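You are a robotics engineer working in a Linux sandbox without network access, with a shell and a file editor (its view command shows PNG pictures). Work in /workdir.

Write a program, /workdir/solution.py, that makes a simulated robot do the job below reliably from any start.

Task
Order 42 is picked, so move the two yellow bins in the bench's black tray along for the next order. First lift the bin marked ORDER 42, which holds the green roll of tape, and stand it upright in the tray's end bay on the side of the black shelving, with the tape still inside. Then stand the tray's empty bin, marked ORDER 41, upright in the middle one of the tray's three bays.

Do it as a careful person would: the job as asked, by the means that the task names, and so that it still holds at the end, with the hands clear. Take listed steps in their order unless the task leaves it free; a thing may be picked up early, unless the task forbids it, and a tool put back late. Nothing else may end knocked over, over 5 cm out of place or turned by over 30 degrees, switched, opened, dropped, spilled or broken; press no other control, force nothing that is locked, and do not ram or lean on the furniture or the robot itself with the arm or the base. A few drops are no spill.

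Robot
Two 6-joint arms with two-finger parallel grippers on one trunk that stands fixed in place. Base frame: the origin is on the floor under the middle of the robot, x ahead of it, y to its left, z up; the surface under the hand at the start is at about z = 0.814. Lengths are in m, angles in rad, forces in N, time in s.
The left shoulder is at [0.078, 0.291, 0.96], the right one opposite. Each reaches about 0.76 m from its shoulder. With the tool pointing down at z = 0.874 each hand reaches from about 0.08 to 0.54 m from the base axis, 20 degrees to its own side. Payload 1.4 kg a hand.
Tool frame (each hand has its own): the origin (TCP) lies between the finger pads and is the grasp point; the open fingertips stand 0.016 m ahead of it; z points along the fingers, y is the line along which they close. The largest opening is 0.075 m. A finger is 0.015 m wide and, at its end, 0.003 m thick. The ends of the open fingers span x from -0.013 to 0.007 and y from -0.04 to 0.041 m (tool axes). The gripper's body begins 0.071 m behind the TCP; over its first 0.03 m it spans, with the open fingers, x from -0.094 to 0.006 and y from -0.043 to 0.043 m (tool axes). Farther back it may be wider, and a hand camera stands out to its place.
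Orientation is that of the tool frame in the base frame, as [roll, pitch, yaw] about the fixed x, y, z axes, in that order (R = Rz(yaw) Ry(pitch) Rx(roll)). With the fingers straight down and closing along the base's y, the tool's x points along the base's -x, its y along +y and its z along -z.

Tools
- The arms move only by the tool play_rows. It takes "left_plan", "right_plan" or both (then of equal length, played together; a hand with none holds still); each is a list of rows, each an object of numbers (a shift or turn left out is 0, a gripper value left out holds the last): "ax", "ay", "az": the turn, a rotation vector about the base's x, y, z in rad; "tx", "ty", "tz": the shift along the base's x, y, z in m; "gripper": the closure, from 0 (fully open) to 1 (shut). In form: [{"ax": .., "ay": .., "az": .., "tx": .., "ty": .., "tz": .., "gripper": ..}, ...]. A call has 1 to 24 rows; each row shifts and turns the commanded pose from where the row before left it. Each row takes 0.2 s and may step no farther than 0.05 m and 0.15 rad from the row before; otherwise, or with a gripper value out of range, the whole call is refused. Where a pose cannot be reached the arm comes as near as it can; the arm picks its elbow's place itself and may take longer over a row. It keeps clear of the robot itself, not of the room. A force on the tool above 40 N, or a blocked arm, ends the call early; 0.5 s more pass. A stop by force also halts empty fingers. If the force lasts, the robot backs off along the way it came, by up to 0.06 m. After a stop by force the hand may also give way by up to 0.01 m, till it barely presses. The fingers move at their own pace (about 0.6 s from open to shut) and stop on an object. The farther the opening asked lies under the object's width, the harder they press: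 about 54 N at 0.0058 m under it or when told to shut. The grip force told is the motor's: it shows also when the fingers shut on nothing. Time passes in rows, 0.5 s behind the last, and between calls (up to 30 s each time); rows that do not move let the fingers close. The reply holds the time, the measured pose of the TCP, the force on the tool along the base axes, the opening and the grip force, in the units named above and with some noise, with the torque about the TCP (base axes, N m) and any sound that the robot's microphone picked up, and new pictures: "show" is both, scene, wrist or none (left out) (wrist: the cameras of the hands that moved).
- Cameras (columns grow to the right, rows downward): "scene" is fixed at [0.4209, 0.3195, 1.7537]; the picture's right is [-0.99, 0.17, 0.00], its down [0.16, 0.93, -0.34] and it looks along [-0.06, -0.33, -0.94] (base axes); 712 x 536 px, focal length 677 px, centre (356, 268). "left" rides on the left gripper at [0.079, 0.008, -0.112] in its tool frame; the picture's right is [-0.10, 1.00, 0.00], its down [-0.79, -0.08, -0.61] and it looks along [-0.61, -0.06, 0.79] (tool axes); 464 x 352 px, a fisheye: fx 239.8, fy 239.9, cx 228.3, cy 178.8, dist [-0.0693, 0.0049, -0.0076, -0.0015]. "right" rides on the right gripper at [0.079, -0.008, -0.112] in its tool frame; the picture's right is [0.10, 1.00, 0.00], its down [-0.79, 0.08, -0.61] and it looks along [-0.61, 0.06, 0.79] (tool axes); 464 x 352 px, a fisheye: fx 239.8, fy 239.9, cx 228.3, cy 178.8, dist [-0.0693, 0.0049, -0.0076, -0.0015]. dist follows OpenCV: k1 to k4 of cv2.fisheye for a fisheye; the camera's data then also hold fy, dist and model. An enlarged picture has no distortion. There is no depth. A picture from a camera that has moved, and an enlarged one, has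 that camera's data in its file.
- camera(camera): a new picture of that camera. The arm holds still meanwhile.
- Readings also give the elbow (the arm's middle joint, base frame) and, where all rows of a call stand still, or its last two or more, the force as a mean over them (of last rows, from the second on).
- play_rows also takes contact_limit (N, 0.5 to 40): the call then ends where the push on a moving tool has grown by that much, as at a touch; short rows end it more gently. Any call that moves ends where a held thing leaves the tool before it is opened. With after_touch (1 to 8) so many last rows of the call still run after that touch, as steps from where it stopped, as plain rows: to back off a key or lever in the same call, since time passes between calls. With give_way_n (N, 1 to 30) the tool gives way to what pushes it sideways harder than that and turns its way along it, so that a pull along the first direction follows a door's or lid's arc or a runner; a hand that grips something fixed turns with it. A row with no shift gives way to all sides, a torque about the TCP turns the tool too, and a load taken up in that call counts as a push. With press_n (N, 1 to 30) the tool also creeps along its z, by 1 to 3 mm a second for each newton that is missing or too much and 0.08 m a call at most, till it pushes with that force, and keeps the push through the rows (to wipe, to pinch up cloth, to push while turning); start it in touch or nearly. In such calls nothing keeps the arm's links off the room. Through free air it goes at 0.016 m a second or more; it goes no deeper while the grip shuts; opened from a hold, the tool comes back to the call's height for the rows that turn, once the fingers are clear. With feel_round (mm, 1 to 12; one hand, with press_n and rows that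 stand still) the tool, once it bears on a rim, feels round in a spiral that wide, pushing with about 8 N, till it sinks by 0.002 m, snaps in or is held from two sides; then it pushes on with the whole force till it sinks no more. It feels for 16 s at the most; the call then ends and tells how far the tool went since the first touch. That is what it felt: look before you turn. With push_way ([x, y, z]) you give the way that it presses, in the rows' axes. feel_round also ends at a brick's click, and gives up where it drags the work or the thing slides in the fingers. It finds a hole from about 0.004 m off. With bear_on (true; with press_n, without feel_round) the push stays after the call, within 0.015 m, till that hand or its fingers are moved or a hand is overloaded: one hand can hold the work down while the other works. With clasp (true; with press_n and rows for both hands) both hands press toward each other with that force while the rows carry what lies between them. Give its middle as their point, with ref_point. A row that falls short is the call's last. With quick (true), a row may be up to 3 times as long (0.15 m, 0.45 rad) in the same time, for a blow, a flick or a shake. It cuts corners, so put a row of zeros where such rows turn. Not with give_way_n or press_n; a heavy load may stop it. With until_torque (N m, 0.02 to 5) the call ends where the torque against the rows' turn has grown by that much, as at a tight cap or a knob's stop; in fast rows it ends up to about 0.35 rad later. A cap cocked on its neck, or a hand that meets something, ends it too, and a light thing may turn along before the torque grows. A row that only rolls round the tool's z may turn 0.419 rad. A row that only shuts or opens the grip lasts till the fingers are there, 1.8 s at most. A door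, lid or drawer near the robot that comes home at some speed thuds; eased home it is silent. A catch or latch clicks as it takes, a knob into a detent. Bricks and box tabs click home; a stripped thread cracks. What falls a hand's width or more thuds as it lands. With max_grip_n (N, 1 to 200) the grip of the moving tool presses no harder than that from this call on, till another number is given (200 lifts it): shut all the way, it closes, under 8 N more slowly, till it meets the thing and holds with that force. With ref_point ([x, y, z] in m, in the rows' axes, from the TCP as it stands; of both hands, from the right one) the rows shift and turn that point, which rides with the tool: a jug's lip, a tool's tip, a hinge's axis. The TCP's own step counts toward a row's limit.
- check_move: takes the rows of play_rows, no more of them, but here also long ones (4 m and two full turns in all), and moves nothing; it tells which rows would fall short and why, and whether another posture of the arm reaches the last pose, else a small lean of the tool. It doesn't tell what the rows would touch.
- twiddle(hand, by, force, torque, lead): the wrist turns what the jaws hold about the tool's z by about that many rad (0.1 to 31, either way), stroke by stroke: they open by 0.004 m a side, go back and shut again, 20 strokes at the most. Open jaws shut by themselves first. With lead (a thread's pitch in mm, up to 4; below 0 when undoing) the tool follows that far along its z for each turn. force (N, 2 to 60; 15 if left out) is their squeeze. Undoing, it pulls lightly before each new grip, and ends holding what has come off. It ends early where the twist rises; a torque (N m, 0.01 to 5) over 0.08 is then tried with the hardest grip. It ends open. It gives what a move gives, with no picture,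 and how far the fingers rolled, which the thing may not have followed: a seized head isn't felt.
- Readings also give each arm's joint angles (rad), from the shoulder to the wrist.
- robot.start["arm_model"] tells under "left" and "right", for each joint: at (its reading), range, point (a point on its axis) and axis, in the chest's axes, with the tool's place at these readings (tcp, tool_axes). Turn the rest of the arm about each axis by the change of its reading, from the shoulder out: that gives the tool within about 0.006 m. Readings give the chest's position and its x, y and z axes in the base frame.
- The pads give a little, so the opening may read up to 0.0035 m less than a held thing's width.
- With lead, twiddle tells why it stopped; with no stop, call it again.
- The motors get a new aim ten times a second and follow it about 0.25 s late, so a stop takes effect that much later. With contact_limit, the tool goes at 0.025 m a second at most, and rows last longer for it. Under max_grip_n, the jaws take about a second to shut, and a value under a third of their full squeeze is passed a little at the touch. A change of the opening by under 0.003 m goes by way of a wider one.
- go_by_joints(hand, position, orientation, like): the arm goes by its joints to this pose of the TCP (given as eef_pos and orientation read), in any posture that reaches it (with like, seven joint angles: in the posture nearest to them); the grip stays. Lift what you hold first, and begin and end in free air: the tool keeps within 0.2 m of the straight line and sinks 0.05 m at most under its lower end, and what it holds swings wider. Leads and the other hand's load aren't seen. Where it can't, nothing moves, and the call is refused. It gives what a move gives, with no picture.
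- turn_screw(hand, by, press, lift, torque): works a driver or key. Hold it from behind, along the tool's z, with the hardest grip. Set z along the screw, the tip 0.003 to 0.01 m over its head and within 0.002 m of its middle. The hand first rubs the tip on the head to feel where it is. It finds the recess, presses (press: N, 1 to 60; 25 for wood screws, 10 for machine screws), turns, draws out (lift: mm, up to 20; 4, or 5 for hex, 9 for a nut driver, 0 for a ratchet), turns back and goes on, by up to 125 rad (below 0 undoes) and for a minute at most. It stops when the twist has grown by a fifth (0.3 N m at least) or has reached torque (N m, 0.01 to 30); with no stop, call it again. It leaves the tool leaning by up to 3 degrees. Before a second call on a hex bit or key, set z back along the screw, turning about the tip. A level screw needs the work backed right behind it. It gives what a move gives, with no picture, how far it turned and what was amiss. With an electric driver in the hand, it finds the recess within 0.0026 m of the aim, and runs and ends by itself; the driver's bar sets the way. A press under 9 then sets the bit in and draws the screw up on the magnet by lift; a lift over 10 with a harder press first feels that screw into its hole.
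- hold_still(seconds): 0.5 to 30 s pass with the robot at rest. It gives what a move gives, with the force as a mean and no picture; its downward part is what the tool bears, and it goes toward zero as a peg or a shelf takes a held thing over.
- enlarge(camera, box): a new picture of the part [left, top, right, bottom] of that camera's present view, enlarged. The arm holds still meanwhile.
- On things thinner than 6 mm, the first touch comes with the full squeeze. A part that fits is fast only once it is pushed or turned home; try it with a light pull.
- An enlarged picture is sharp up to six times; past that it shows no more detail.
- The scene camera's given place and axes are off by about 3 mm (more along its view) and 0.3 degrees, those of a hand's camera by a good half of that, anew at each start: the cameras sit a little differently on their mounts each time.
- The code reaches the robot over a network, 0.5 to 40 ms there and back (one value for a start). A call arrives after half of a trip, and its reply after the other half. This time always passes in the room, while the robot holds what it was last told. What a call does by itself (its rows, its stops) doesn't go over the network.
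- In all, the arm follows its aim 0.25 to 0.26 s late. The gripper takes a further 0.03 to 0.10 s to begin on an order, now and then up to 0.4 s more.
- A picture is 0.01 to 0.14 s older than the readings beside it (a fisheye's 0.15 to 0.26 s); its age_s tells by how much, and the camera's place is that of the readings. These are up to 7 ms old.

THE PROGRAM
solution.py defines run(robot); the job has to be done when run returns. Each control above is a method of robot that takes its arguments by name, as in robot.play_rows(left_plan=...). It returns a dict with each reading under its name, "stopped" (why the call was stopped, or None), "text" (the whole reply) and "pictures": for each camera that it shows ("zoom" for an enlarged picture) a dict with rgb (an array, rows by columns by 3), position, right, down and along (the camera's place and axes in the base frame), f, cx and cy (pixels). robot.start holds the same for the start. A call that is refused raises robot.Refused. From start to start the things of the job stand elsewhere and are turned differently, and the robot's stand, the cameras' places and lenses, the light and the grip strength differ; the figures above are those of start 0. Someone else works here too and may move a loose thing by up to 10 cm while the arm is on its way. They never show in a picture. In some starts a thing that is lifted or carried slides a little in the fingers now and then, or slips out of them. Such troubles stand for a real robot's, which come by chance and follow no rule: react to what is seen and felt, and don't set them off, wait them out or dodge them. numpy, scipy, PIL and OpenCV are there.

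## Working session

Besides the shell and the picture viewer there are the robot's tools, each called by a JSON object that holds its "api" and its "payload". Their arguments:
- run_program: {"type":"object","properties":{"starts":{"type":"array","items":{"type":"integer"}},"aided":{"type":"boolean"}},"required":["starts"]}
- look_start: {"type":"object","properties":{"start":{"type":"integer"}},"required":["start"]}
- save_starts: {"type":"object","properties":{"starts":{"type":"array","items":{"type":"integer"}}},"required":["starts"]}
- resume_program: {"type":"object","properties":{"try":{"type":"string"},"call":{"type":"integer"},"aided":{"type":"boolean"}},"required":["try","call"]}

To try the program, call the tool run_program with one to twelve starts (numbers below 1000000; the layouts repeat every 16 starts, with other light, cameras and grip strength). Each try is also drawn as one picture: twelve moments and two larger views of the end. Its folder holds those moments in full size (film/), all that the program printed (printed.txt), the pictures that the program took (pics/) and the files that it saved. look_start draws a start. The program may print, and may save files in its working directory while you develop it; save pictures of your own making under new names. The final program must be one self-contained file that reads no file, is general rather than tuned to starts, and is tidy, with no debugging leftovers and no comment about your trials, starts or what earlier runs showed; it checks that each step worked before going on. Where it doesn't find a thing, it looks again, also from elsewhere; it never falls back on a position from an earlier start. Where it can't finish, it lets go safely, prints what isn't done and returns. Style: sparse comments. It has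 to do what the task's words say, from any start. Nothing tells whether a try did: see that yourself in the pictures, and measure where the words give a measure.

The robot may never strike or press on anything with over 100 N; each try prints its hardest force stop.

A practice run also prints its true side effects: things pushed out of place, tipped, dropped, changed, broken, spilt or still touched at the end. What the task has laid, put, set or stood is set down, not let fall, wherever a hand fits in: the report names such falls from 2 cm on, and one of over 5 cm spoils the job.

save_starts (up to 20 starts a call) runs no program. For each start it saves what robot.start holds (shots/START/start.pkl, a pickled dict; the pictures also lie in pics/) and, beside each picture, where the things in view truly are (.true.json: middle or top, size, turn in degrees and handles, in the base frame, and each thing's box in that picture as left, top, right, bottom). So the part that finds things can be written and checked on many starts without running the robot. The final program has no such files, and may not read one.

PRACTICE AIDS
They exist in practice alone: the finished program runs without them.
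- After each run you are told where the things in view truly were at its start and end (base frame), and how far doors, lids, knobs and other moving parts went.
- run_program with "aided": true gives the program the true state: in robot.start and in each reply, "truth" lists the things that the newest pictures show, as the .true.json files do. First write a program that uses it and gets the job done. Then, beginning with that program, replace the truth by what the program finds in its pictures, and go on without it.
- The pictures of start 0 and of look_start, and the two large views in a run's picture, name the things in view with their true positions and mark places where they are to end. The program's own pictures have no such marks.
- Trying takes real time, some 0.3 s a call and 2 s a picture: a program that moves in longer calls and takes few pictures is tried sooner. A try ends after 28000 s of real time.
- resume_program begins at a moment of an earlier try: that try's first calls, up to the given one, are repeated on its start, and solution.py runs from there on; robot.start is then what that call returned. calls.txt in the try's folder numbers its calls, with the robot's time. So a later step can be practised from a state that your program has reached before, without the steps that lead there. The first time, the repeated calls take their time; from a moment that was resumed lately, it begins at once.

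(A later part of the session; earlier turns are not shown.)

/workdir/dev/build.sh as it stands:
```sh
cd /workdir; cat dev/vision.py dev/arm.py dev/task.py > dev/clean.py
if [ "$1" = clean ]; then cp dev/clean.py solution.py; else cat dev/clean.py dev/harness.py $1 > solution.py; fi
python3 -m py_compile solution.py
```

```bash
cd /workdir && cat dev/arm.py dev/task.py
```

```text
# ------------------------------------------------------------------- robot

class Kinematics:
    def __init__(self, start, hand):
        model = start["arm_model"][hand]
        self.ranges = np.array(model["range"], float)
        self.used = np.flatnonzero(self.ranges[:, 1] > self.ranges[:, 0])
        self.ranges = self.ranges[self.used]
        chest = frame(start["chest position"])
        chest[:3, :3] = np.array(start["chest axes"]).T
        self.home = np.array(model["at"])[self.used]
        self.points = place(chest, np.array(model["point"])[self.used])
        self.axes = unit(np.array(model["axis"])[self.used] @ chest[:3, :3].T)
        tool = frame(model["tcp"])
        tool[:3, :3] = Rotation.from_matrix(np.array(model["tool_axes"]).T).as_matrix()
        self.tool = chest @ tool

    def forward(self, angles):
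        """The tool's pose and the places of the joints."""
        turns = Rotation.from_rotvec(self.axes * (angles - self.home)[:, None]).as_matrix()
        motion, joints = np.eye(4), []
        for point, turn in zip(self.points, turns):
            joints.append(place(motion, point))
            step = np.eye(4)
            step[:3, :3], step[:3, 3] = turn, point - turn @ point
            motion = motion @ step
        return motion @ self.tool, np.array(joints)

    def reaches(self, pose, margin=0.06):
        def miss(angles):
            tool = self.forward(angles)[0]
            return np.r_[tool[:3, 3] - pose[:3, 3], 0.2 * turn_between(pose, tool)]

        low, high = self.ranges[:, 0] + margin, self.ranges[:, 1] - margin
        fit = least_squares(miss, np.clip(self.home, low + 0.1, high - 0.1), bounds=(low, high), max_nfev=40)
        return np.linalg.norm(fit.fun) < 0.001


def tool_pose(reading, hand):
    pose = frame(reading[f"{hand}_eef_pos"])
    pose[:3, :3] = Rotation.from_euler("xyz", reading[f"{hand}_orientation"]).as_matrix()
    return pose


def box(x, y, z):
    return np.array([(a, b, c) for a in x for b in y for c in z], float)


def gripper_hulls(reading, hand):
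    """Point sets whose hulls cover the two fingers and the gripper's body."""
    half = reading[f"{hand}_finger_gap"] / 2
    hulls = [box((-0.095, 0.006), (-0.075, 0.075), (-0.073, -0.1))]
    for side in (-1, 1):
        hulls.append(np.vstack([box((-0.006, 0.006), side * (half + np.array([-0.002, 0.006])), [0.018]),
                                box((-0.075, 0.004), side * (half + np.array([-0.002, 0.034])), [-0.06, -0.075])]))
    return [place(tool_pose(reading, hand), hull) for hull in hulls]


def arm_hulls(reading, hand, kinematics):
    """Point sets whose hulls cover the arm, its gripper and its camera, with some room to spare."""
    ball = unit(box((-1, 0, 1), (-1, 0, 1), (-1, 0, 1)))
    tool = tool_pose(reading, hand)
    joints = kinematics.forward(np.array(reading[f"{hand}_joint angles"])[kinematics.used])[1]
    rods = [(joints[1], joints[2], 0.05), (joints[2], joints[3], 0.06), (joints[3], joints[4], 0.05),
            (joints[4], joints[5], 0.05), (joints[5], place(tool, (-0.044, 0, -0.1)), 0.045),
            (place(tool, (-0.044, 0, -0.115)), place(tool, (0.085, 0, -0.115)), 0.022)]
    hulls = [np.vstack([a + radius * ball, b + radius * ball]) for a, b, radius in rods]
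    return hulls + [(hull[:, None] + 0.006 * ball).reshape(-1, 3) for hull in gripper_hulls(reading, hand)]


class Setback(Exception):
    """A step did not work; the bins have to be looked at anew."""


class Arm:
    def __init__(self, cell, hand):
        self.cell, self.hand = cell, hand
        self.side = 1 if hand == "left" else -1
        self.kinematics = Kinematics(cell.reading, hand)
        self.aim = self.read()
        self.error = np.zeros(6)

    def read(self):
        return tool_pose(self.cell.reading, self.hand)

    def gap(self):
        return self.cell.reading[f"{self.hand}_finger_gap"]

    def pose(self):
        """Where the tool truly is: its reading, mended by what the cameras showed."""
        return shifted(self.read(), self.error)

    def lag(self):
        return difference(self.read(), self.aim)

    def rows(self, step, pace):
        count = int(np.clip(np.ceil(max(np.linalg.norm(step[:3]) / pace,
                                        np.linalg.norm(step[3:]) / (4 * pace))), 2, 20))
        shares = np.r_[0.5, np.ones(count - 1), 0.5] / count
        return [dict(zip(("tx", "ty", "tz", "ax", "ay", "az"), map(float, share * step))) for share in shares]

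    def step(self, step, pace, **options):
        """Moves the commanded pose by a shift and a turn; tells whether that went through."""
        lag = self.lag()
        whole = self.cell.play({self.hand: self.rows(step, pace)}, **options)
        self.aim = shifted(self.aim, step) if whole else shifted(self.read(), lag)
        return whole

    def go(self, target, pace, **options):
        return self.step(difference(self.pose(), target), pace, **options)

    def settle(self, target, shift=0.003, turn=0.02):
        """Makes up for the give of the joints."""
        for _ in range(3):
            miss = difference(self.pose(), target)
            if np.linalg.norm(miss[:3]) < shift and np.linalg.norm(miss[3:]) < turn:
                break
            if not self.step(0.8 * miss, SLOW):
                break

    def grip(self, closure):
        self.cell.play({self.hand: [{"gripper": closure}]})


class Cell:
    """The robot, its last readings and its cameras."""

    def __init__(self, robot):
        self.robot, self.reading = robot, robot.start
        self.scene = View(robot.start["pictures"]["scene"])
        self.arms = {hand: Arm(self, hand) for hand in ("left", "right")}

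    def play(self, plans, **options):
        plans = {f"{hand}_plan": rows + [{"tz": 0.0}] for hand, rows in plans.items()}
        self.reading = self.robot.play_rows(**plans, **options)
        return not self.reading["stopped"] and "out of reach" not in self.reading["text"]

    def hulls(self):
        return [hull for hand, arm in self.arms.items() for hull in arm_hulls(self.reading, hand, arm.kinematics)]

    def look(self):
        return View(self.robot.camera(camera="scene")["pictures"]["scene"], self.hulls())

    def look_closely(self, pose):
        pixels = self.scene.project(place(pose, box((-0.16, 0.16), (-0.1, 0.1), (0, BIN_HEIGHT))))
        size = np.array(self.scene.free.shape[::-1])
        low = np.clip(pixels.min(0), 0, size - 60)
        high = np.clip(pixels.max(0), low + 60, size)
        reply = self.robot.enlarge(camera="scene", box=[int(v) for v in (*low, *high)])
        return View(reply["pictures"]["zoom"], self.hulls())

    def look_from(self, arm):
        picture = self.robot.camera(camera=arm.hand)["pictures"][arm.hand]
        return View(picture, gripper_hulls(self.reading, arm.hand))

    def park(self, back=0.0):
        """Takes the hands out of the scene camera's way."""
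        for arm in self.arms.values():
            rest = frame((0.22 - back, arm.side * (0.28 + back / 2), FLOOR + 0.226)) @ hand_turn(np.radians(25))
            for _ in range(2):
                if np.linalg.norm(difference(arm.read(), rest)[:3]) > 0.015:
                    arm.step(difference(arm.aim, rest), FAST)


# -------------------------------------------------------------------- task

def hand_turn(pitch):
    """Fingers down and closing along y, leaning forward by the pitch."""
    return frame(turn=(0, np.pi - pitch, 0))


def foot_heights(pose):
    return place(pose, BIN_FOOT)[:, 2] - FLOOR


def raised(pose, height):
    return frame((0, 0, height)) @ pose


def levelled(pose):
    return frame((*pose[:2, 3], FLOOR), (0, 0, yaw_of(pose)))


class Job:
    def __init__(self, robot):
        self.cell = Cell(robot)
        self.tray = None
        self.bins = {}
        self.end_side = None
        self.tape_seen = False

    def bay(self, name):
        return self.tray @ frame((0, self.end_side * BAY_PITCH * (name == FULL), 0))

    def other(self, name):
        return self.bins[EMPTY if name == FULL else FULL]

    def stands_in_bay(self, name, slack):
        pose = self.bins[name]
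        foot = place(np.linalg.inv(self.bay(name)) @ pose, BIN_FOOT)
        return tilt_of(pose) < np.radians(3.5) and np.all(np.abs(foot[:, :2]) < BAY_HALF + slack)

    def survey(self):
        """Finds the tray and both bins with the hands out of the way."""
        for back in (0.0, 0.04, 0.02, 0.06):
            self.cell.park(back)
            view = self.cell.look()
            if self.tray is None:
                tray, share = find_tray(view)
                if share < 0.5:
                    continue
                self.tray = tray
            poses, shares, greens = find_bins(view, self.tray), [], []
            for k in (0, 1):
                close = self.cell.look_closely(poses[k])
                poses[k], share = resting_pose(close, poses[k], poses[1 - k])
                shares.append(share)
                greens.append(tape_area(close, poses[k]))
            if min(shares) > 0.55 and self.name_bins(poses, greens):
                return
        raise Setback("the tray, the bins or the tape could not be made out")

    def name_bins(self, poses, greens):
        across = [place(np.linalg.inv(self.tray), pose[:3, 3])[1] for pose in poses]
        if self.end_side is None:
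            if max(greens) < TAPE_SEEN:
                return False
            # The end bay by the shelving is the one across the tape's bin from the empty bin.
            full = int(np.argmax(greens))
            self.end_side = 1 if across[full] > across[1 - full] else -1
        full = int(np.argmax(self.end_side * np.array(across)))
        self.bins = {FULL: poses[full], EMPTY: poses[1 - full]}
        self.tape_seen = greens[full] > TAPE_SEEN
        return True

    def choose_grasp(self, name, arm):
        """The tool's pose on the bin's outer wall, as near its middle and as upright as the reach allows."""
        start, goal = self.bins[name], self.bay(name)
        options = [(back / 0.01 + (pitch - 22) / 3, back, pitch)
                   for back in np.arange(0, 0.071, 0.01) for pitch in (22, 26, 30)]
        for _, back, pitch in sorted(options):
            grasp = (frame((-0.01 - back, arm.side * BIN_WALL, BIN_HEIGHT - GRIP_DEPTH))
                     @ hand_turn(np.radians(pitch)))
            stops = (raised(start, 0.01), raised(self.lift_off(name), CARRY + 0.015), raised(goal, CARRY + 0.015))
            if all(arm.kinematics.reaches(shifted(stop @ grasp, -arm.error)) for stop in stops):
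                break
        return grasp

    def lift_off(self, name):
        """Where the bin is raised to: square to the tray, and halfway to the middle of its bay's length."""
        x, y, _ = place(np.linalg.inv(self.tray), self.bins[name][:3, 3])
        return self.tray @ frame((x / 2, y, 0))

    def sight(self, name, arm, spread):
        """Learns from the hand's camera where the hand truly is beside the standing bin."""
        tool, to_read = arm.read(), arm.read() @ np.linalg.inv(arm.pose())
        prior = (to_read @ self.bins[name], tool[:3, 3], spread)
        seen, share = best_fit(self.cell.look_from(arm), prior, [to_read @ self.other(name)], 20)
        error = difference(tool, self.bins[name] @ np.linalg.inv(seen) @ tool)
        if share < 0.6 or np.linalg.norm(error[:3]) > 0.025 or np.linalg.norm(error[3:]) > 0.17:
            raise Setback(f"{name} is not where the hand expected it")
        return error

    def check_unmoved(self, name):
        pose = self.bins[name]
        prior = (pose, pose[:3, 3], spreads(0.015, 5e-4, 0.1, 2))
        seen, share = best_fit(self.cell.look_closely(pose), prior, [self.other(name)], 24)
        if share > 0.7 and np.linalg.norm(seen[:2, 3] - pose[:2, 3]) > 0.006:
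            raise Setback(f"{name} has been moved")

    def take(self, name, arm):
        """Pinches the bin's wall and gives the bin's pose in the tool's frame."""
        grasp = self.choose_grasp(name, arm)
        pose = self.bins[name]
        hover = frame((min(-0.07, grasp[0, 3] - 0.04) - grasp[0, 3], 0, 0.075)) @ grasp
        arm.go(raised(pose @ hover, max(0.0, foot_heights(pose).max())), FAST)
        error = self.sight(name, arm, spreads(0.008, 0.008, 3, 3))
        self.check_unmoved(name)
        arm.error = error
        grasp = self.choose_grasp(name, arm)
        arm.go(pose @ frame((-0.02, 0, 0.05)) @ grasp, SLOW)
        if not arm.go(pose @ grasp, SLOW, contact_limit=18):
            raise Setback(f"the hand did not get down to the wall of {name}")
        arm.error = self.sight(name, arm, spreads(0.005, 0.003, 1.2, 1.2))
        self.check_unmoved(name)
        arm.settle(pose @ grasp)
        arm.grip(1.0)
        if not WALL_GAP[0] < arm.gap() < WALL_GAP[1]:
            raise Setback(f"the fingers did not close on the wall of {name}")
        return np.linalg.inv(arm.pose()) @ pose

    def track(self, name, arm, held):
        """Looks how the bin sits in the fingers and where it is; gives its pose in the tool's frame."""
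        if not WALL_GAP[0] < arm.gap() < WALL_GAP[1]:
            raise Setback(f"{name} slipped out of the fingers")
        tool, to_read = arm.read(), arm.read() @ np.linalg.inv(arm.pose())
        view, others = self.cell.look_from(arm), [to_read @ self.other(name)]
        for slide in (1, 4):
            spread = np.array([0.003 * slide, 0.003, 0.003 * slide, *np.radians([1.5, 2 * slide, 1.5])])
            seen, share = best_fit(view, (tool @ held, tool[:3, 3], spread), others, 14)
            if share > 0.8:
                break
        if share < 0.55:
            raise Setback(f"{name} cannot be made out in the fingers")
        held = np.linalg.inv(tool) @ seen
        expected = arm.pose() @ held
        prior = (expected, arm.pose()[:3, 3], spreads(0.003, 0.002, 1.2, 1.2))
        seen, share = best_fit(self.cell.look_closely(expected), prior, [self.other(name)], 14)
        if share > 0.6:
            arm.error = difference(tool, seen @ np.linalg.inv(held))
        self.bins[name] = arm.pose() @ held
        if BIN_HEIGHT - np.linalg.inv(held)[2, 3] < LEAST_DEPTH:
            raise Setback(f"{name} has slid to the fingertips")
        return held

    def bring(self, name, arm, held, target, across):
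        """Brings the held bin level to a pose over the tray, to within a sideways distance."""
        for _ in range(4):
            tool = target @ np.linalg.inv(held)
            if arm.go(tool, SLOW):
                arm.settle(tool)
            held = self.track(name, arm, held)
            miss = place(np.linalg.inv(target) @ self.bins[name], BIN_FOOT) - BIN_FOOT
            if np.all(np.abs(miss) < (0.015, across, 0.007)):
                return held
        if miss[:, 2].min() < RAIL_TOP + 0.003 - CARRY or np.any(np.abs(miss[:, :2]) > (0.03, across + 0.008)):
            raise Setback(f"{name} could not be held clear over the tray")
        return held

    def set_down(self, name, arm, held):
        """Lowers the bin till the tray bears it."""
        for _ in range(3):
            pose = arm.pose() @ held
            if not arm.step(np.array([0, 0, -max(foot_heights(pose).min(), 0), 0, 0, 0]), GENTLE):
                break
            # The joints spring back as the tray takes over the weight.
            unload = -arm.lag() * (0, 0, 1, 1, 1, 0) - (0, 0, 0.002, 0, 0, 0)
            arm.step(unload, GENTLE)
            if foot_heights(arm.pose() @ held).min() < 0.003 or arm.lag()[2] < -0.004:
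                break
        self.bins[name] = arm.pose() @ held

    def let_go(self, arm):
        arm.grip(0.4)
        tool = arm.pose()
        arm.aim = shifted(arm.read(), arm.lag())
        height = max(FLOOR + BIN_HEIGHT + 0.055 - tool[2, 3], 0)
        if height > 0.01:
            arm.step(np.array([-0.5 * height, 0, height, 0, 0, 0]) - arm.lag(), SLOW * 1.5)
        arm.grip(0.0)

    def transfer(self, name):
        arm = self.cell.arms["left" if (self.end_side > 0) == (name == FULL) else "right"]
        held = None
        try:
            start, goal = raised(self.lift_off(name), CARRY), raised(self.bay(name), CARRY)
            held = self.take(name, arm)
            held = self.bring(name, arm, held, start, 0.012)
            way = difference(start, goal)
            if np.linalg.norm(way[:3]) > 0.08:
                held = self.bring(name, arm, held, shifted(start, way / 2), 0.012)
            held = self.bring(name, arm, held, goal, 0.004)
        finally:
            if held is not None and arm.gap() > WALL_GAP[0]:
                self.set_down(name, arm, np.linalg.inv(arm.pose()) @ self.bins[name])
            self.let_go(arm)

    def pending(self, tries):
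        """The bins that are not in their bays yet; one that stands askew there is set right once."""
        return [name for name in (FULL, EMPTY) if not self.stands_in_bay(name, -0.003 if tries[name] < 2 else 0.004)]

    def work(self):
        tries = {FULL: 0, EMPTY: 0}
        self.survey()
        while self.pending(tries):
            name = self.pending(tries)[0]
            if tries[name] >= MOST_TRIES:
                raise Setback(f"{name} could not be stood in its bay")
            tries[name] += 1
            try:
                self.transfer(name)
            except Setback as setback:
                print(f"Looking again: {setback}.")
            self.survey()
        if not self.tape_seen:
            raise Setback(f"the tape is not to be seen in {FULL}")


def run(robot):
    job = Job(robot)
    try:
        job.work()
        print(f"Done: {FULL} stands in the end bay with its tape, and {EMPTY} in the middle bay.")
    except (Setback, robot.Refused) as trouble:
        print(f"Not done: {trouble}.")
```

```bash
cd /workdir && cat dev/harness.py; cat dev/clean.py; ls runs; cat runs/008_start3/printed.txt
```

```text
# ===== practice harness =====
import pickle, time as _time
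np.set_printoptions(suppress=True, linewidth=200)
_LOG = []
def _f6(d): return '[' + ' '.join(f'{v*1000:.0f}' for v in d[:3]) + ' | ' + ' '.join(f'{np.degrees(v):.1f}' for v in d[3:]) + ']'
class _Rec:
    def __init__(s, robot):
        s._r = robot; s.start = robot.start; s.Refused = robot.Refused; s.n = 0; s.truth = []
        _LOG.append(('start', {}, robot.start))
    def __getattr__(s, name):
        def call(**kw):
            r = getattr(s._r, name)(**kw); s.n += 1
            _LOG.append((name, kw, r))
            t = [t for t in r.get('truth') or [] if t['name'] == 'parts bin' and t['centre'][2] < 1.0]
            if t: s.truth = t
            if name == 'play_rows':
                extra = [l for l in r['text'].split('\n') if not l.startswith(('time', 'left_', 'right_', 'chest', 'left joints', 'right joints'))]
                if r['stopped'] or extra: print(f'   !! call {s.n} t={r["time"]}', r['stopped'], extra)
            return r
        return call
def _state(job, name, arm, tag):
    rob = job.cell.robot; p = job.bins[name]; c = place(p, (0, 0, 0.0635)); fh = foot_heights(p)
    s = f'{tag:7s}#{rob.n} t={job.cell.reading["time"]:.0f} est {(c*1000).round().astype(int)} y{np.degrees(yaw_of(p)):.1f} t{np.degrees(tilt_of(p)):.1f} f{fh.min()*1000:.0f}'
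    if rob.truth:
        t = min(rob.truth, key=lambda t: np.linalg.norm(np.array(t['centre']) - c))
        s += f' TRUE d{((c-t["centre"])*1000).round().astype(int)} y{t["yaw"]+90:.0f} t{t["tilt"]} f{(t["foot_top_z"][0]-FLOOR)*1000:.0f}'
    if arm: s += f' err{_f6(arm.error)} lag{_f6(arm.lag())} gap{arm.gap()*1000:.1f}'
    return s
_shares = []
_bf = best_fit
def best_fit(*a):
    r = _bf(*a); _shares.append(f'{r[1]:.2f}'); return r
def _wrap(meth):
    f = getattr(Job, meth)
    def g(job, name, arm, *a):
        _shares.clear()
        try: r = f(job, name, arm, *a)
        except Setback:
            print(_state(job, name, arm, meth + '!'), *_shares); raise
        x = ''
        if meth in ('track', 'take'):
            G = np.linalg.inv(r); x = 'grasp' + _f6(np.r_[G[:3, 3], turn_between(hand_turn(0), G)])
        if meth == 'sight': x = 'new' + _f6(r)
        if meth == 'set_down':
            job.cell.look_closely(job.bins[name]); x = f'F{job.cell.reading[arm.hand+"_force"]}'
        print(_state(job, name, arm, meth), x, *_shares); return r
    setattr(Job, meth, g)
for _m in ('sight', 'take', 'track', 'set_down'): _wrap(_m)
_sv = Job.survey
def _survey(job):
    _shares.clear(); _sv(job)
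    job.cell.robot.truth = [t for l in _LOG[-3:] for t in l[2].get('truth') or [] if t['name'] == 'parts bin' and t['centre'][2] < 1.0]
    for n in (FULL, EMPTY): print(_state(job, n, None, 'survey'), 'in bay frame', _f6(difference(job.bay(n), job.bins[n])), job.tape_seen, *_shares[3:])
Job.survey = _survey
_run = run
def run(robot):
    try: _run(_Rec(robot))
    finally: pickle.dump(_LOG, open('log.pkl', 'wb'))
"""Move two parts bins one bay along their tray, each carried by a side wall."""
import cv2
import numpy as np
from scipy.optimize import least_squares
from scipy.spatial.transform import Rotation

FULL, EMPTY = "ORDER 42", "ORDER 41"
FLOOR = 0.814
CARRY = 0.032
GRIP_DEPTH = 0.025
LEAST_DEPTH = 0.004
WALL_GAP = (0.006, 0.022)
TAPE_SEEN = 1e-4
MOST_TRIES = 7
FAST, SLOW, GENTLE = 0.03, 0.012, 0.006  # metres a row

# Tray, from its middle: x runs along a bay, y across the three bays.
BAY_PITCH = 0.1685
BAY_HALF = np.array([0.163, 0.079])
RAIL_TOP = 0.018
RAIL_WIDTH = 0.045
TRAY_X = (-0.181, 0.168)
TRAY_Y = (-0.2515, 0.2515)

# Bin, from the middle of its underside: x toward its low front, z up.
BIN_HEIGHT = 0.127
BIN_WALL = 0.0655
BIN_FOOT = np.array([[x, y, 0.0] for x in (-0.119, 0.094) for y in (-0.0657, 0.0657)])
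# Convex outlines in (x, z), each with the spans of y that it fills, in mm.
BIN_PARTS = [
    ([(-119, 0), (94, 0), (94, 4), (-119, 4)], [(-65.7, 65.7)]),
    ([(-118.5, 0), (-116, 0), (-116, 122), (-118.5, 122)], [(-62, 62)]),
    ([(-134.5, 117), (-120, 117), (-120, 127), (-134.5, 127)], [(-71.2, 71.2)]),
    ([(-118.5, 2), (94, 2), (125, 24), (133, 68), (117, 123), (-118.5, 123)], [(-62.3, -60.3), (60.3, 62.3)]),
    ([(-120, 117), (118, 117), (118, 120), (-120, 120)], [(-71.2, -62.3), (62.3, 71.2)]),
    ([(-120, 117), (118, 117), (119, 127), (-120, 127)], [(-71.2, -68.5), (68.5, 71.2)]),
    ([(94, 2), (125, 24), (123, 25), (92.7, 4)], [(-62, 62)]),
    ([(125, 24), (134.5, 68), (129, 68), (123, 25)], [(-65.7, 65.7)]),
    ([(134.5, 68), (119.5, 120), (116, 120), (131, 68)], [(-67.5, -62.3), (62.3, 67.5)]),
]
BIN_CREASES = [
    ((92.7, -55, 4), (92.7, 55, 4)), ((-116, -55, 4), (-116, 55, 4)),
    ((-105, -60.3, 4), (90, -60.3, 4)), ((-105, 60.3, 4), (90, 60.3, 4)),
    ((-110, -60.3, 123), (110, -60.3, 123)), ((-110, 60.3, 123), (110, 60.3, 123)),
    ((-120, -55, 127), (-120, 55, 127)),
]
# The least contrast of each kind of edge, and how much it counts in a fit.
EDGE_KINDS = {"outline": (0.12, 1.0), "crease": (0.03, 0.5), "rail": (0.3, 1.0)}


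# ---------------------------------------------------------------- geometry

def frame(position=(0, 0, 0), turn=(0, 0, 0)):
    pose = np.eye(4)
    pose[:3, :3] = Rotation.from_rotvec(turn).as_matrix()
    pose[:3, 3] = position
    return pose


def place(pose, points):
    return np.asarray(points, float) @ pose[:3, :3].T + pose[:3, 3]


def turn_between(start, end):
    return Rotation.from_matrix(end[:3, :3] @ start[:3, :3].T).as_rotvec()


def nudged(pose, step, pivot):
    """The pose turned by step[3:] about the pivot and shifted by step[:3]."""
    return frame(pivot + step[:3], step[3:]) @ frame(-pivot) @ pose


def shifted(pose, step):
    return nudged(pose, step, pose[:3, 3])


def difference(start, end):
    return np.r_[end[:3, 3] - start[:3, 3], turn_between(start, end)]


def yaw_of(pose):
    return np.arctan2(pose[1, 0], pose[0, 0])


def tilt_of(pose):
    return np.arccos(np.clip(pose[2, 2], -1, 1))


def unit(vectors):
    return vectors / np.maximum(np.linalg.norm(vectors, axis=-1, keepdims=True), 1e-12)


def along_lines(lines, spacing):
    """Evenly spread points on line segments, and the lines' directions there."""
    points, ways = [], []
    for a, b in np.asarray(lines, float):
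        count = int(np.linalg.norm(b - a) / spacing + 0.5)
        for share in (np.arange(count) + 0.5) / max(count, 1):
            points.append(a + share * (b - a))
            ways.append(unit(b - a))
    return np.array(points), np.array(ways)


class BinShape:
    def __init__(self):
        self.solids, edges = [], []
        for outline, spans in BIN_PARTS:
            for low, high in spans:
                near = np.array([(x, low, z) for x, z in outline]) / 1000
                far = np.array([(x, high, z) for x, z in outline]) / 1000
                sides = unit(np.cross([0, 1, 0], np.roll(near, -1, 0) - near))
                self.solids.append((np.vstack([sides, [0, -1, 0], [0, 1, 0]]),
                                    np.r_[(sides * near).sum(1), -near[0, 1], far[0, 1]]))
                edges += [*zip(near, far), *zip(near, np.roll(near, -1, 0)), *zip(far, np.roll(far, -1, 0))]
        self.edges = along_lines(edges, 0.007)
        self.creases = along_lines(np.array(BIN_CREASES) / 1000, 0.007)

    def first_hit(self, poses, eye, points):
        """Where rays from the eye first meet a bin, with 1 standing for the given points."""
        first = np.full(len(points), np.inf)
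        for pose in poses:
            origin = (eye - pose[:3, 3]) @ pose[:3, :3]
            rays = (points - eye) @ pose[:3, :3]
            for normals, offsets in self.solids:
                rate = normals @ rays.T + 1e-15
                at = (offsets - normals @ origin)[:, None] / rate
                enter = np.where(rate < 0, at, 0).max(0)
                leave = np.where(rate > 0, at, np.inf).min(0)
                first = np.where(enter < leave, np.minimum(first, enter), first)
        return first


BIN = BinShape()


# ------------------------------------------------------------------ vision

class View:
    """One picture, its camera and the part of it that the robot hides."""

    def __init__(self, picture, robot_hulls=()):
        self.eye = np.array(picture["position"], float)
        self.axes = np.array([picture["right"], picture["down"], picture["along"]], float)
        self.focal = np.array([picture["f"], picture.get("fy", picture["f"])], float)
        self.centre = np.array([picture["cx"], picture["cy"]], float) - 0.5
        self.dist = picture.get("dist")
        rgb = cv2.GaussianBlur(np.asarray(picture["rgb"], np.float32), (0, 0), 0.6)
        red, green, blue = rgb[..., 0], rgb[..., 1], rgb[..., 2]
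        chroma = np.minimum(red, green) - blue
        self.green = (green > 1.25 * red + 6) & (green > 1.05 * blue + 6)
        self.yellow = np.clip((chroma / (rgb.max(2) + 40) - 0.12) / 0.25, 0, 1) * ~self.green
        self.chroma = np.maximum(chroma, 0) / max(np.percentile(chroma, 95), 60)
        self.light = np.log(rgb.mean(2) + 20)
        self.free = np.ones(red.shape, np.float32)
        if self.dist is not None:
            rows, columns = np.indices(red.shape)
            self.free[np.hypot(columns - self.centre[0], rows - self.centre[1]) > 0.95 * self.focal[0]] = 0
        for hull in robot_hulls:
            cv2.fillConvexPoly(self.free, cv2.convexHull(np.rint(self.project(hull)).astype(np.int32)), 0)

    def project(self, points):
        local = (np.asarray(points) - self.eye) @ self.axes.T
        if self.dist is None:
            return self.centre + self.focal * local[..., :2] / np.maximum(local[..., 2:], 0.02)
        angle = np.minimum(np.arctan2(np.linalg.norm(local[..., :2], axis=-1), local[..., 2]), 1.35)
        radius = angle * np.polyval([*self.dist[::-1], 1], angle ** 2)
        return self.centre + self.focal * unit(local[..., :2]) * radius[..., None]

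    @staticmethod
    def read(image, pixels):
        pixels = np.asarray(pixels, np.float32)
        grid = pixels if pixels.ndim == 3 else pixels[None]
        values = cv2.remap(image.astype(np.float32), grid[..., 0], grid[..., 1], cv2.INTER_LINEAR)
        return values.reshape(pixels.shape[:-1])

    def from_above(self, image, origin, half, cell):
        """The image as a map of the xy plane of a frame, indexed by x and y."""
        x, y = (np.arange(-round(h / cell), round(h / cell) + 1) * cell for h in half)
        grid = np.stack(np.meshgrid(x, y, [0.0], indexing="ij"), -1)[:, :, 0]
        return self.read(image, self.project(place(origin, grid))), grid

    def steps_across(self, kind, points, across, reach):
        """Pixel normals at the points, and the place and height of the best edge of that kind along each."""
        pixels = self.project(points)
        normals = unit(self.project(points + 1e-4 * across) - pixels)
        offsets = np.arange(-reach - 4, reach + 4.1, 0.5)
        lines = pixels[:, None] + offsets[None, :, None] * normals[:, None]
        kernel = np.array([[0.1, 0.15, 0.25, 0.3, 0.2, 0, -0.2, -0.3, -0.25, -0.15, -0.1]], np.float32)
        drop = cv2.filter2D(self.read(self.chroma if kind == "outline" else self.light, lines), -1, kernel)
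        if kind == "crease":
            drop = np.abs(drop)
        peak = (drop >= np.roll(drop, 1, 1)) & (drop >= np.roll(drop, -1, 1)) & (np.abs(offsets) <= reach)
        peak &= cv2.erode(self.read(self.free, lines), np.ones((1, 9))) > 0.9
        if kind == "outline":
            yellow = self.read(self.yellow, lines)
            peak &= np.roll(yellow, 4, 1) - np.roll(yellow, -7, 1) > 0.25
        best = (drop * peak * (1 - 0.5 * np.abs(offsets) / reach)).argmax(1)
        rows = np.arange(len(best))
        return normals, lines[rows, best], (drop * peak)[rows, best]


def seen_edges(view, pose, others, samples):
    """Those of the bin's samples that the camera sees, each with a step of one pixel across its edge."""
    points, ways = place(pose, samples[0]), samples[1] @ pose[:3, :3].T
    keep = view.read(view.free, view.project(points)) > 0.9
    points, ways = points[keep], ways[keep]
    distance = np.linalg.norm(points - view.eye, axis=1)
    keep = BIN.first_hit([pose, *others], view.eye, points) > 1 - 0.002 / distance
    across = unit(np.cross(ways, points - view.eye)) * (distance / view.focal[0])[:, None]
    return points[keep], across[keep]


def bin_outline(view, pose, others):
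    """Points where the bin borders on its background, each with the way out."""
    points, across = seen_edges(view, pose, others, BIN.edges)
    points, across = np.vstack([points, points]), np.vstack([across, -across])
    for pixels, on_bin in ((0.2, False), (-0.2, True), (3, False), (-2, True)):
        keep = np.isfinite(BIN.first_hit([pose, *others], view.eye, points + pixels * across)) == on_bin
        points, across = points[keep], across[keep]
    return points, unit(across)


def adjust(view, pose, prior, matches, scale):
    """Robust Gauss-Newton steps that draw matched points of a body to their pixels."""
    prior_pose, pivot, spread = prior
    points, normals, targets, trust = (np.concatenate(part) for part in zip(*matches))
    noise = np.maximum(0.0025 * view.focal[0] / np.linalg.norm(points - view.eye, axis=1), 3.0)
    local = place(np.linalg.inv(pose), points)
    anchor = place(np.linalg.inv(prior_pose), pivot)

    def misses(candidate):
        return ((view.project(place(candidate, local)) - targets) * normals).sum(1)

    for _ in range(4):
        centre = place(pose, anchor)
        miss = misses(pose)
        slope = np.stack([(misses(nudged(pose, 1e-5 * e, centre)) - miss) / 1e-5 for e in np.eye(6)], 1)
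        weighted = slope.T * trust / noise ** 2 / (1 + (miss / scale) ** 2) ** 2
        drift = np.r_[centre - pivot, turn_between(prior_pose, pose)]
        step = np.linalg.solve(weighted @ slope + np.diag(spread ** -2.0),
                               -weighted @ miss - drift / spread ** 2)
        pose = nudged(pose, step, centre)
    return pose


def match(view, kind, points, across, reach):
    """Pairs points with edges of the picture; also gives the share that lies on its edge already."""
    least, trust = EDGE_KINDS[kind]
    normals, targets, height = view.steps_across(kind, points, across, reach)
    near = np.linalg.norm(targets - view.project(points), axis=1) < 2.5
    return (points, normals, targets, trust * (height > least)), np.mean(near & (height > least))


def fit_bin(view, pose, prior, others, reach):
    """The nearest fitting pose of a bin, with the shares of its outline and its creases that were found."""
    outline_share = crease_share = 0.0
    for step, span in enumerate(np.maximum(reach * np.array([1, 1, 0.7, 0.5, 0.35, 0.25, 0, 0]), 4)):
        points, across = bin_outline(view, pose, others)
        if len(points) < 15:
            return pose, 0.0, 0.0
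        pairs, outline_share = match(view, "outline", points, across, span)
< truncated lines 322-586 >
...                arm.step(difference(arm.aim, rest), FAST)


# -------------------------------------------------------------------- task

def hand_turn(pitch):
    """Fingers down and closing along y, leaning forward by the pitch."""
    return frame(turn=(0, np.pi - pitch, 0))


def foot_heights(pose):
    return place(pose, BIN_FOOT)[:, 2] - FLOOR


def raised(pose, height):
    return frame((0, 0, height)) @ pose


def levelled(pose):
    return frame((*pose[:2, 3], FLOOR), (0, 0, yaw_of(pose)))


class Job:
    def __init__(self, robot):
        self.cell = Cell(robot)
        self.tray = None
        self.bins = {}
        self.end_side = None
        self.tape_seen = False

    def bay(self, name):
        return self.tray @ frame((0, self.end_side * BAY_PITCH * (name == FULL), 0))

    def other(self, name):
        return self.bins[EMPTY if name == FULL else FULL]

    def stands_in_bay(self, name, slack):
        pose = self.bins[name]
        foot = place(np.linalg.inv(self.bay(name)) @ pose, BIN_FOOT)
        return tilt_of(pose) < np.radians(3.5) and np.all(np.abs(foot[:, :2]) < BAY_HALF + slack)

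    def survey(self):
        """Finds the tray and both bins with the hands out of the way."""
        for back in (0.0, 0.04, 0.02, 0.06):
            self.cell.park(back)
            view = self.cell.look()
            if self.tray is None:
                tray, share = find_tray(view)
                if share < 0.5:
                    continue
                self.tray = tray
            poses, shares, greens = find_bins(view, self.tray), [], []
            for k in (0, 1):
                close = self.cell.look_closely(poses[k])
                poses[k], share = resting_pose(close, poses[k], poses[1 - k])
                shares.append(share)
                greens.append(tape_area(close, poses[k]))
            if min(shares) > 0.55 and self.name_bins(poses, greens):
                return
        raise Setback("the tray, the bins or the tape could not be made out")

    def name_bins(self, poses, greens):
        across = [place(np.linalg.inv(self.tray), pose[:3, 3])[1] for pose in poses]
        if self.end_side is None:
            if max(greens) < TAPE_SEEN:
                return False
            # The end bay by the shelving is the one across the tape's bin from the empty bin.
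            full = int(np.argmax(greens))
            self.end_side = 1 if across[full] > across[1 - full] else -1
        full = int(np.argmax(self.end_side * np.array(across)))
        self.bins = {FULL: poses[full], EMPTY: poses[1 - full]}
        self.tape_seen = greens[full] > TAPE_SEEN
        return True

    def choose_grasp(self, name, arm):
        """The tool's pose on the bin's outer wall, as near its middle and as upright as the reach allows."""
        start, goal = self.bins[name], self.bay(name)
        options = [(back / 0.01 + (pitch - 22) / 3, back, pitch)
                   for back in np.arange(0, 0.071, 0.01) for pitch in (22, 26, 30)]
        for _, back, pitch in sorted(options):
            grasp = (frame((-0.01 - back, arm.side * BIN_WALL, BIN_HEIGHT - GRIP_DEPTH))
                     @ hand_turn(np.radians(pitch)))
            stops = (raised(start, 0.01), raised(self.lift_off(name), CARRY + 0.015), raised(goal, CARRY + 0.015))
            if all(arm.kinematics.reaches(shifted(stop @ grasp, -arm.error)) for stop in stops):
                break
        return grasp

    def lift_off(self, name):
        """Where the bin is raised to: square to the tray, and halfway to the middle of its bay's length."""
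        x, y, _ = place(np.linalg.inv(self.tray), self.bins[name][:3, 3])
        return self.tray @ frame((x / 2, y, 0))

    def sight(self, name, arm, spread):
        """Learns from the hand's camera where the hand truly is beside the standing bin."""
        tool, to_read = arm.read(), arm.read() @ np.linalg.inv(arm.pose())
        prior = (to_read @ self.bins[name], tool[:3, 3], spread)
        seen, share = best_fit(self.cell.look_from(arm), prior, [to_read @ self.other(name)], 20)
        error = difference(tool, self.bins[name] @ np.linalg.inv(seen) @ tool)
        if share < 0.6 or np.linalg.norm(error[:3]) > 0.025 or np.linalg.norm(error[3:]) > 0.17:
            raise Setback(f"{name} is not where the hand expected it")
        return error

    def check_unmoved(self, name):
        pose = self.bins[name]
        prior = (pose, pose[:3, 3], spreads(0.015, 5e-4, 0.1, 2))
        seen, share = best_fit(self.cell.look_closely(pose), prior, [self.other(name)], 24)
        if share > 0.7 and np.linalg.norm(seen[:2, 3] - pose[:2, 3]) > 0.006:
            raise Setback(f"{name} has been moved")

    def take(self, name, arm):
        """Pinches the bin's wall and gives the bin's pose in the tool's frame."""
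        grasp = self.choose_grasp(name, arm)
        pose = self.bins[name]
        hover = frame((min(-0.07, grasp[0, 3] - 0.04) - grasp[0, 3], 0, 0.075)) @ grasp
        arm.go(raised(pose @ hover, max(0.0, foot_heights(pose).max())), FAST)
        error = self.sight(name, arm, spreads(0.008, 0.008, 3, 3))
        self.check_unmoved(name)
        arm.error = error
        grasp = self.choose_grasp(name, arm)
        arm.go(pose @ frame((-0.02, 0, 0.05)) @ grasp, SLOW)
        if not arm.go(pose @ grasp, SLOW, contact_limit=18):
            raise Setback(f"the hand did not get down to the wall of {name}")
        arm.error = self.sight(name, arm, spreads(0.005, 0.003, 1.2, 1.2))
        self.check_unmoved(name)
        arm.settle(pose @ grasp)
        arm.grip(1.0)
        if not WALL_GAP[0] < arm.gap() < WALL_GAP[1]:
            raise Setback(f"the fingers did not close on the wall of {name}")
        return np.linalg.inv(arm.pose()) @ pose

    def track(self, name, arm, held):
        """Looks how the bin sits in the fingers and where it is; gives its pose in the tool's frame."""
        if not WALL_GAP[0] < arm.gap() < WALL_GAP[1]:
            raise Setback(f"{name} slipped out of the fingers")
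        tool, to_read = arm.read(), arm.read() @ np.linalg.inv(arm.pose())
        view, others = self.cell.look_from(arm), [to_read @ self.other(name)]
        for slide in (1, 4):
            spread = np.array([0.003 * slide, 0.003, 0.003 * slide, *np.radians([1.5, 2 * slide, 1.5])])
            seen, share = best_fit(view, (tool @ held, tool[:3, 3], spread), others, 14)
            if share > 0.8:
                break
        if share < 0.55:
            raise Setback(f"{name} cannot be made out in the fingers")
        held = np.linalg.inv(tool) @ seen
        expected = arm.pose() @ held
        prior = (expected, arm.pose()[:3, 3], spreads(0.003, 0.002, 1.2, 1.2))
        seen, share = best_fit(self.cell.look_closely(expected), prior, [self.other(name)], 14)
        if share > 0.6:
            arm.error = difference(tool, seen @ np.linalg.inv(held))
        self.bins[name] = arm.pose() @ held
        if BIN_HEIGHT - np.linalg.inv(held)[2, 3] < LEAST_DEPTH:
            raise Setback(f"{name} has slid to the fingertips")
        return held

    def bring(self, name, arm, held, target, across):
        """Brings the held bin level to a pose over the tray, to within a sideways distance."""
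        for _ in range(4):
            tool = target @ np.linalg.inv(held)
            if arm.go(tool, SLOW):
                arm.settle(tool)
            held = self.track(name, arm, held)
            miss = place(np.linalg.inv(target) @ self.bins[name], BIN_FOOT) - BIN_FOOT
            if np.all(np.abs(miss) < (0.015, across, 0.007)):
                return held
        if miss[:, 2].min() < RAIL_TOP + 0.003 - CARRY or np.any(np.abs(miss[:, :2]) > (0.03, across + 0.008)):
            raise Setback(f"{name} could not be held clear over the tray")
        return held

    def set_down(self, name, arm, held):
        """Lowers the bin till the tray bears it."""
        for _ in range(3):
            pose = arm.pose() @ held
            if not arm.step(np.array([0, 0, -max(foot_heights(pose).min(), 0), 0, 0, 0]), GENTLE):
                break
            # The joints spring back as the tray takes over the weight.
            unload = -arm.lag() * (0, 0, 1, 1, 1, 0) - (0, 0, 0.002, 0, 0, 0)
            arm.step(unload, GENTLE)
            if foot_heights(arm.pose() @ held).min() < 0.003 or arm.lag()[2] < -0.004:
                break
        self.bins[name] = arm.pose() @ held

    def let_go(self, arm):
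        arm.grip(0.4)
        tool = arm.pose()
        arm.aim = shifted(arm.read(), arm.lag())
        height = max(FLOOR + BIN_HEIGHT + 0.055 - tool[2, 3], 0)
        if height > 0.01:
            arm.step(np.array([-0.5 * height, 0, height, 0, 0, 0]) - arm.lag(), SLOW * 1.5)
        arm.grip(0.0)

    def transfer(self, name):
        arm = self.cell.arms["left" if (self.end_side > 0) == (name == FULL) else "right"]
        held = None
        try:
            start, goal = raised(self.lift_off(name), CARRY), raised(self.bay(name), CARRY)
            held = self.take(name, arm)
            held = self.bring(name, arm, held, start, 0.012)
            way = difference(start, goal)
            if np.linalg.norm(way[:3]) > 0.08:
                held = self.bring(name, arm, held, shifted(start, way / 2), 0.012)
            held = self.bring(name, arm, held, goal, 0.004)
        finally:
            if held is not None and arm.gap() > WALL_GAP[0]:
                self.set_down(name, arm, np.linalg.inv(arm.pose()) @ self.bins[name])
            self.let_go(arm)

    def pending(self, tries):
        """The bins that are not in their bays yet; one that stands askew there is set right once."""
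        return [name for name in (FULL, EMPTY) if not self.stands_in_bay(name, -0.003 if tries[name] < 2 else 0.004)]

    def work(self):
        tries = {FULL: 0, EMPTY: 0}
        self.survey()
        while self.pending(tries):
            name = self.pending(tries)[0]
            if tries[name] >= MOST_TRIES:
                raise Setback(f"{name} could not be stood in its bay")
            tries[name] += 1
            try:
                self.transfer(name)
            except Setback as setback:
                print(f"Looking again: {setback}.")
            self.survey()
        if not self.tape_seen:
            raise Setback(f"the tape is not to be seen in {FULL}")


def run(robot):
    job = Job(robot)
    try:
        job.work()
        print(f"Done: {FULL} stands in the end bay with its tape, and {EMPTY} in the middle bay.")
    except (Setback, robot.Refused) as trouble:
        print(f"Not done: {trouble}.")
002_start3
003_start11
004_start3
005_start3
006_start0
006_start1
006_start2
006_start3
006_start4
006_start5
006_start6
006_start7
007_start10
007_start11
007_start12
007_start13
007_start14
007_start15
007_start8
007_start9
008_start3
survey #5 t=5 est [509  13 878] y0.6 t0.0 f1 TRUE d[ 1 -3  1] y1 t0 f0 in bay frame [24 172 1 | -0.0 0.0 0.7] True 0.97 0.95 0.97 0.99
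survey #5 t=5 est [495 186 878] y1.4 t0.0 f0 TRUE d[ 2 -3  1] y2 t0 f0 in bay frame [9 176 0 | -0.0 0.0 1.6] True 0.97 0.95 0.97 0.99
sight  #7 t=8 est [509  13 878] y0.6 t0.0 f1 TRUE d[ 1 -3  1] y1 t0 f0 err[0 0 0 | 0.0 0.0 0.0] lag[0 1 -2 | -0.4 0.5 0.1] gap75.1 new[-1 -2 -4 | 2.3 -1.1 -0.1] 0.95
sight  #11 t=14 est [509  13 878] y0.6 t0.0 f1 TRUE d[ 1 -3  1] y1 t0 f0 err[-1 -2 -4 | 2.3 -1.1 -0.1] lag[1 -2 -7 | -0.4 0.7 0.3] gap75.1 new[1 -2 -1 | 2.8 -0.2 0.1] 0.92
take   #16 t=20 est [509  13 878] y0.6 t0.0 f1 TRUE d[1 0 0] y1 t1 f0 err[1 -2 -1 | 2.8 -0.2 0.1] lag[1 -1 6 | -0.4 -0.8 0.3] gap10.5 grasp[-10 -64 101 | 0.4 -21.8 -0.3] 0.92 0.94
track  #21 t=25 est [497   7 906] y-0.6 t3.6 f25 TRUE d[ 2 -2  2] y0 t4 f21 err[2 -2 0 | 2.0 0.1 -0.2] lag[5 8 20 | 2.8 -2.8 -0.3] gap10.0 grasp[-8 -62 100 | 2.8 -21.4 -0.5] 0.91 0.92
track  #25 t=28 est [497  15 910] y-0.2 t0.6 f32 TRUE d[ 3 -3  2] y0 t1 f30 err[4 -0 1 | 1.5 0.6 0.3] lag[6 4 19 | 2.7 -2.6 0.0] gap10.0 grasp[-6 -62 101 | 3.0 -21.0 -0.3] 0.69 0.69 0.97
track  #28 t=32 est [493 -74 916] y-0.5 t1.0 f36 TRUE d[ 3 -3  4] y0 t1 f33 err[12 1 -0 | 1.6 0.8 0.7] lag[6 6 17 | 2.4 -2.8 0.4] gap10.0 grasp[2 -61 96 | 2.6 -20.1 0.1] 0.66 0.80 0.99
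track  #33 t=38 est [493 -75 912] y-0.5 t0.3 f34 TRUE d[ 2 -2  4] y0 t0 f30 err[15 0 -2 | 1.3 0.7 0.5] lag[7 7 8 | 1.5 -1.7 0.2] gap10.0 grasp[4 -60 94 | 2.1 -20.4 0.2] 0.80 0.77 0.99
track  #38 t=44 est [ 485 -156  910] y0.2 t0.5 f31 TRUE d[ 2 -2  3] y0 t1 f27 err[14 2 -3 | 1.3 -0.2 0.8] lag[5 1 14 | 1.5 -2.4 -0.2] gap10.0 grasp[4 -60 94 | 2.0 -21.1 0.4] 0.79 0.77 0.98
set_down#41 t=49 est [ 482 -157  881] y0.3 t0.2 f3 TRUE d[1 0 3] y0 t1 f0 err[14 2 -3 | 1.3 -0.2 0.8] lag[7 3 2 | 0.4 -1.1 -0.2] gap10.0 F[-2.9, -1.0, -0.9]
survey #48 t=56 est [ 483 -160  878] y-0.1 t0.1 f0 TRUE d[ 2 -3  1] y0 t0 f0 in bay frame [-3 -1 0 | 0.1 0.0 0.1] True 0.99 0.98 0.98 1.00
survey #48 t=56 est [495 186 878] y1.4 t0.0 f0 TRUE d[ 2 -3  1] y2 t0 f0 in bay frame [9 176 0 | -0.0 0.0 1.5] True 0.99 0.98 0.98 1.00
sight  #50 t=60 est [495 186 878] y1.4 t0.0 f0 TRUE d[ 2 -3  1] y2 t0 f0 err[0 0 0 | 0.0 0.0 0.0] lag[2 -1 -0 | 0.1 -0.2 -0.0] gap75.1 new[-1 -4 4 | 0.5 -1.8 -5.0] 0.99
sight  #54 t=65 est [495 186 878] y1.4 t0.0 f0 TRUE d[ 2 -3  1] y2 t0 f0 err[-1 -4 4 | 0.5 -1.8 -5.0] lag[-0 2 -7 | 0.3 0.6 0.2] gap75.1 new[1 -5 3 | 0.3 -1.6 -5.3] 0.96
take   #57 t=68 est [495 186 878] y1.4 t0.0 f0 TRUE d[ 2 -4  0] y2 t0 f0 err[1 -5 3 | 0.3 -1.6 -5.3] lag[-1 3 -4 | 0.8 0.4 0.2] gap10.4 grasp[-8 64 101 | -0.6 -21.9 0.1] 0.96 1.00
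track  #63 t=73 est [490 192 905] y0.0 t3.3 f24 TRUE d[ 3 -3  1] y0 t4 f22 err[1 -5 4 | 0.9 -1.3 -5.0] lag[7 -4 15 | -1.2 -3.3 0.3] gap10.2 grasp[-8 63 102 | -2.7 -21.7 0.5] 0.84 0.98
track  #68 t=78 est [493 186 911] y0.3 t3.0 f27 TRUE d[ 3 -3  2] y1 t3 f23 err[0 -6 5 | 1.3 -1.6 -4.9] lag[5 -2 12 | -1.2 -2.4 0.1] gap10.1 grasp[-8 63 101 | -2.8 -19.1 0.4] 0.89 0.94
track  #73 t=85 est [491 100 912] y0.4 t4.4 f25 TRUE d[ 3 -3  2] y1 t5 f21 err[0 -5 6 | 1.6 -1.8 -4.6] lag[6 -6 3 | -1.4 -1.0 0.2] gap9.9 grasp[-8 62 100 | -2.9 -15.2 0.4] 0.78 0.77 0.97
track  #76 t=88 est [489  95 908] y-0.2 t0.5 f30 TRUE d[ 3 -2  3] y0 t0 f27 err[-0 -7 6 | 1.5 -2.0 -5.0] lag[5 -4 5 | -1.6 -1.0 -0.0] gap9.9 grasp[-8 62 100 | -2.9 -15.2 0.4] 0.81 0.98
track  #79 t=91 est [488  11 909] y0.1 t0.5 f31 TRUE d[ 3 -3  4] y0 t1 f27 err[1 -5 6 | 1.3 -1.9 -4.8] lag[3 -4 5 | -1.2 -0.9 0.1] gap9.9 grasp[-7 62 100 | -3.0 -15.1 0.3] 0.80 0.85 0.99
set_down#84 t=98 est [490  10 881] y0.0 t0.5 f3 TRUE d[ 4 -2  3] y0 t0 f0 err[1 -5 6 | 1.3 -1.9 -4.8] lag[2 -2 -2 | -0.4 -0.0 0.2] gap9.9 F[-6.1, 2.9, -2.2]
survey #91 t=106 est [ 483 -160  878] y-0.1 t0.1 f0 TRUE d[ 2 -3  1] y0 t0 f0 in bay frame [-3 -1 0 | 0.1 0.0 0.0] True 0.99 0.94 0.98 0.98
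survey #91 t=106 est [488   9 878] y-0.0 t0.1 f1 TRUE d[ 2 -3  1] y0 t0 f0 in bay frame [2 -1 1 | -0.1 0.0 0.1] True 0.99 0.94 0.98 0.98
Done: ORDER 42 stands in the end bay with its tape, and ORDER 41 in the middle bay.
```

```bash
cd /workdir && sed -i 's/^CARRY = 0.032/CARRY = 0.035/' dev/vision.py && sh dev/build.sh
```

```text
(no output)
```

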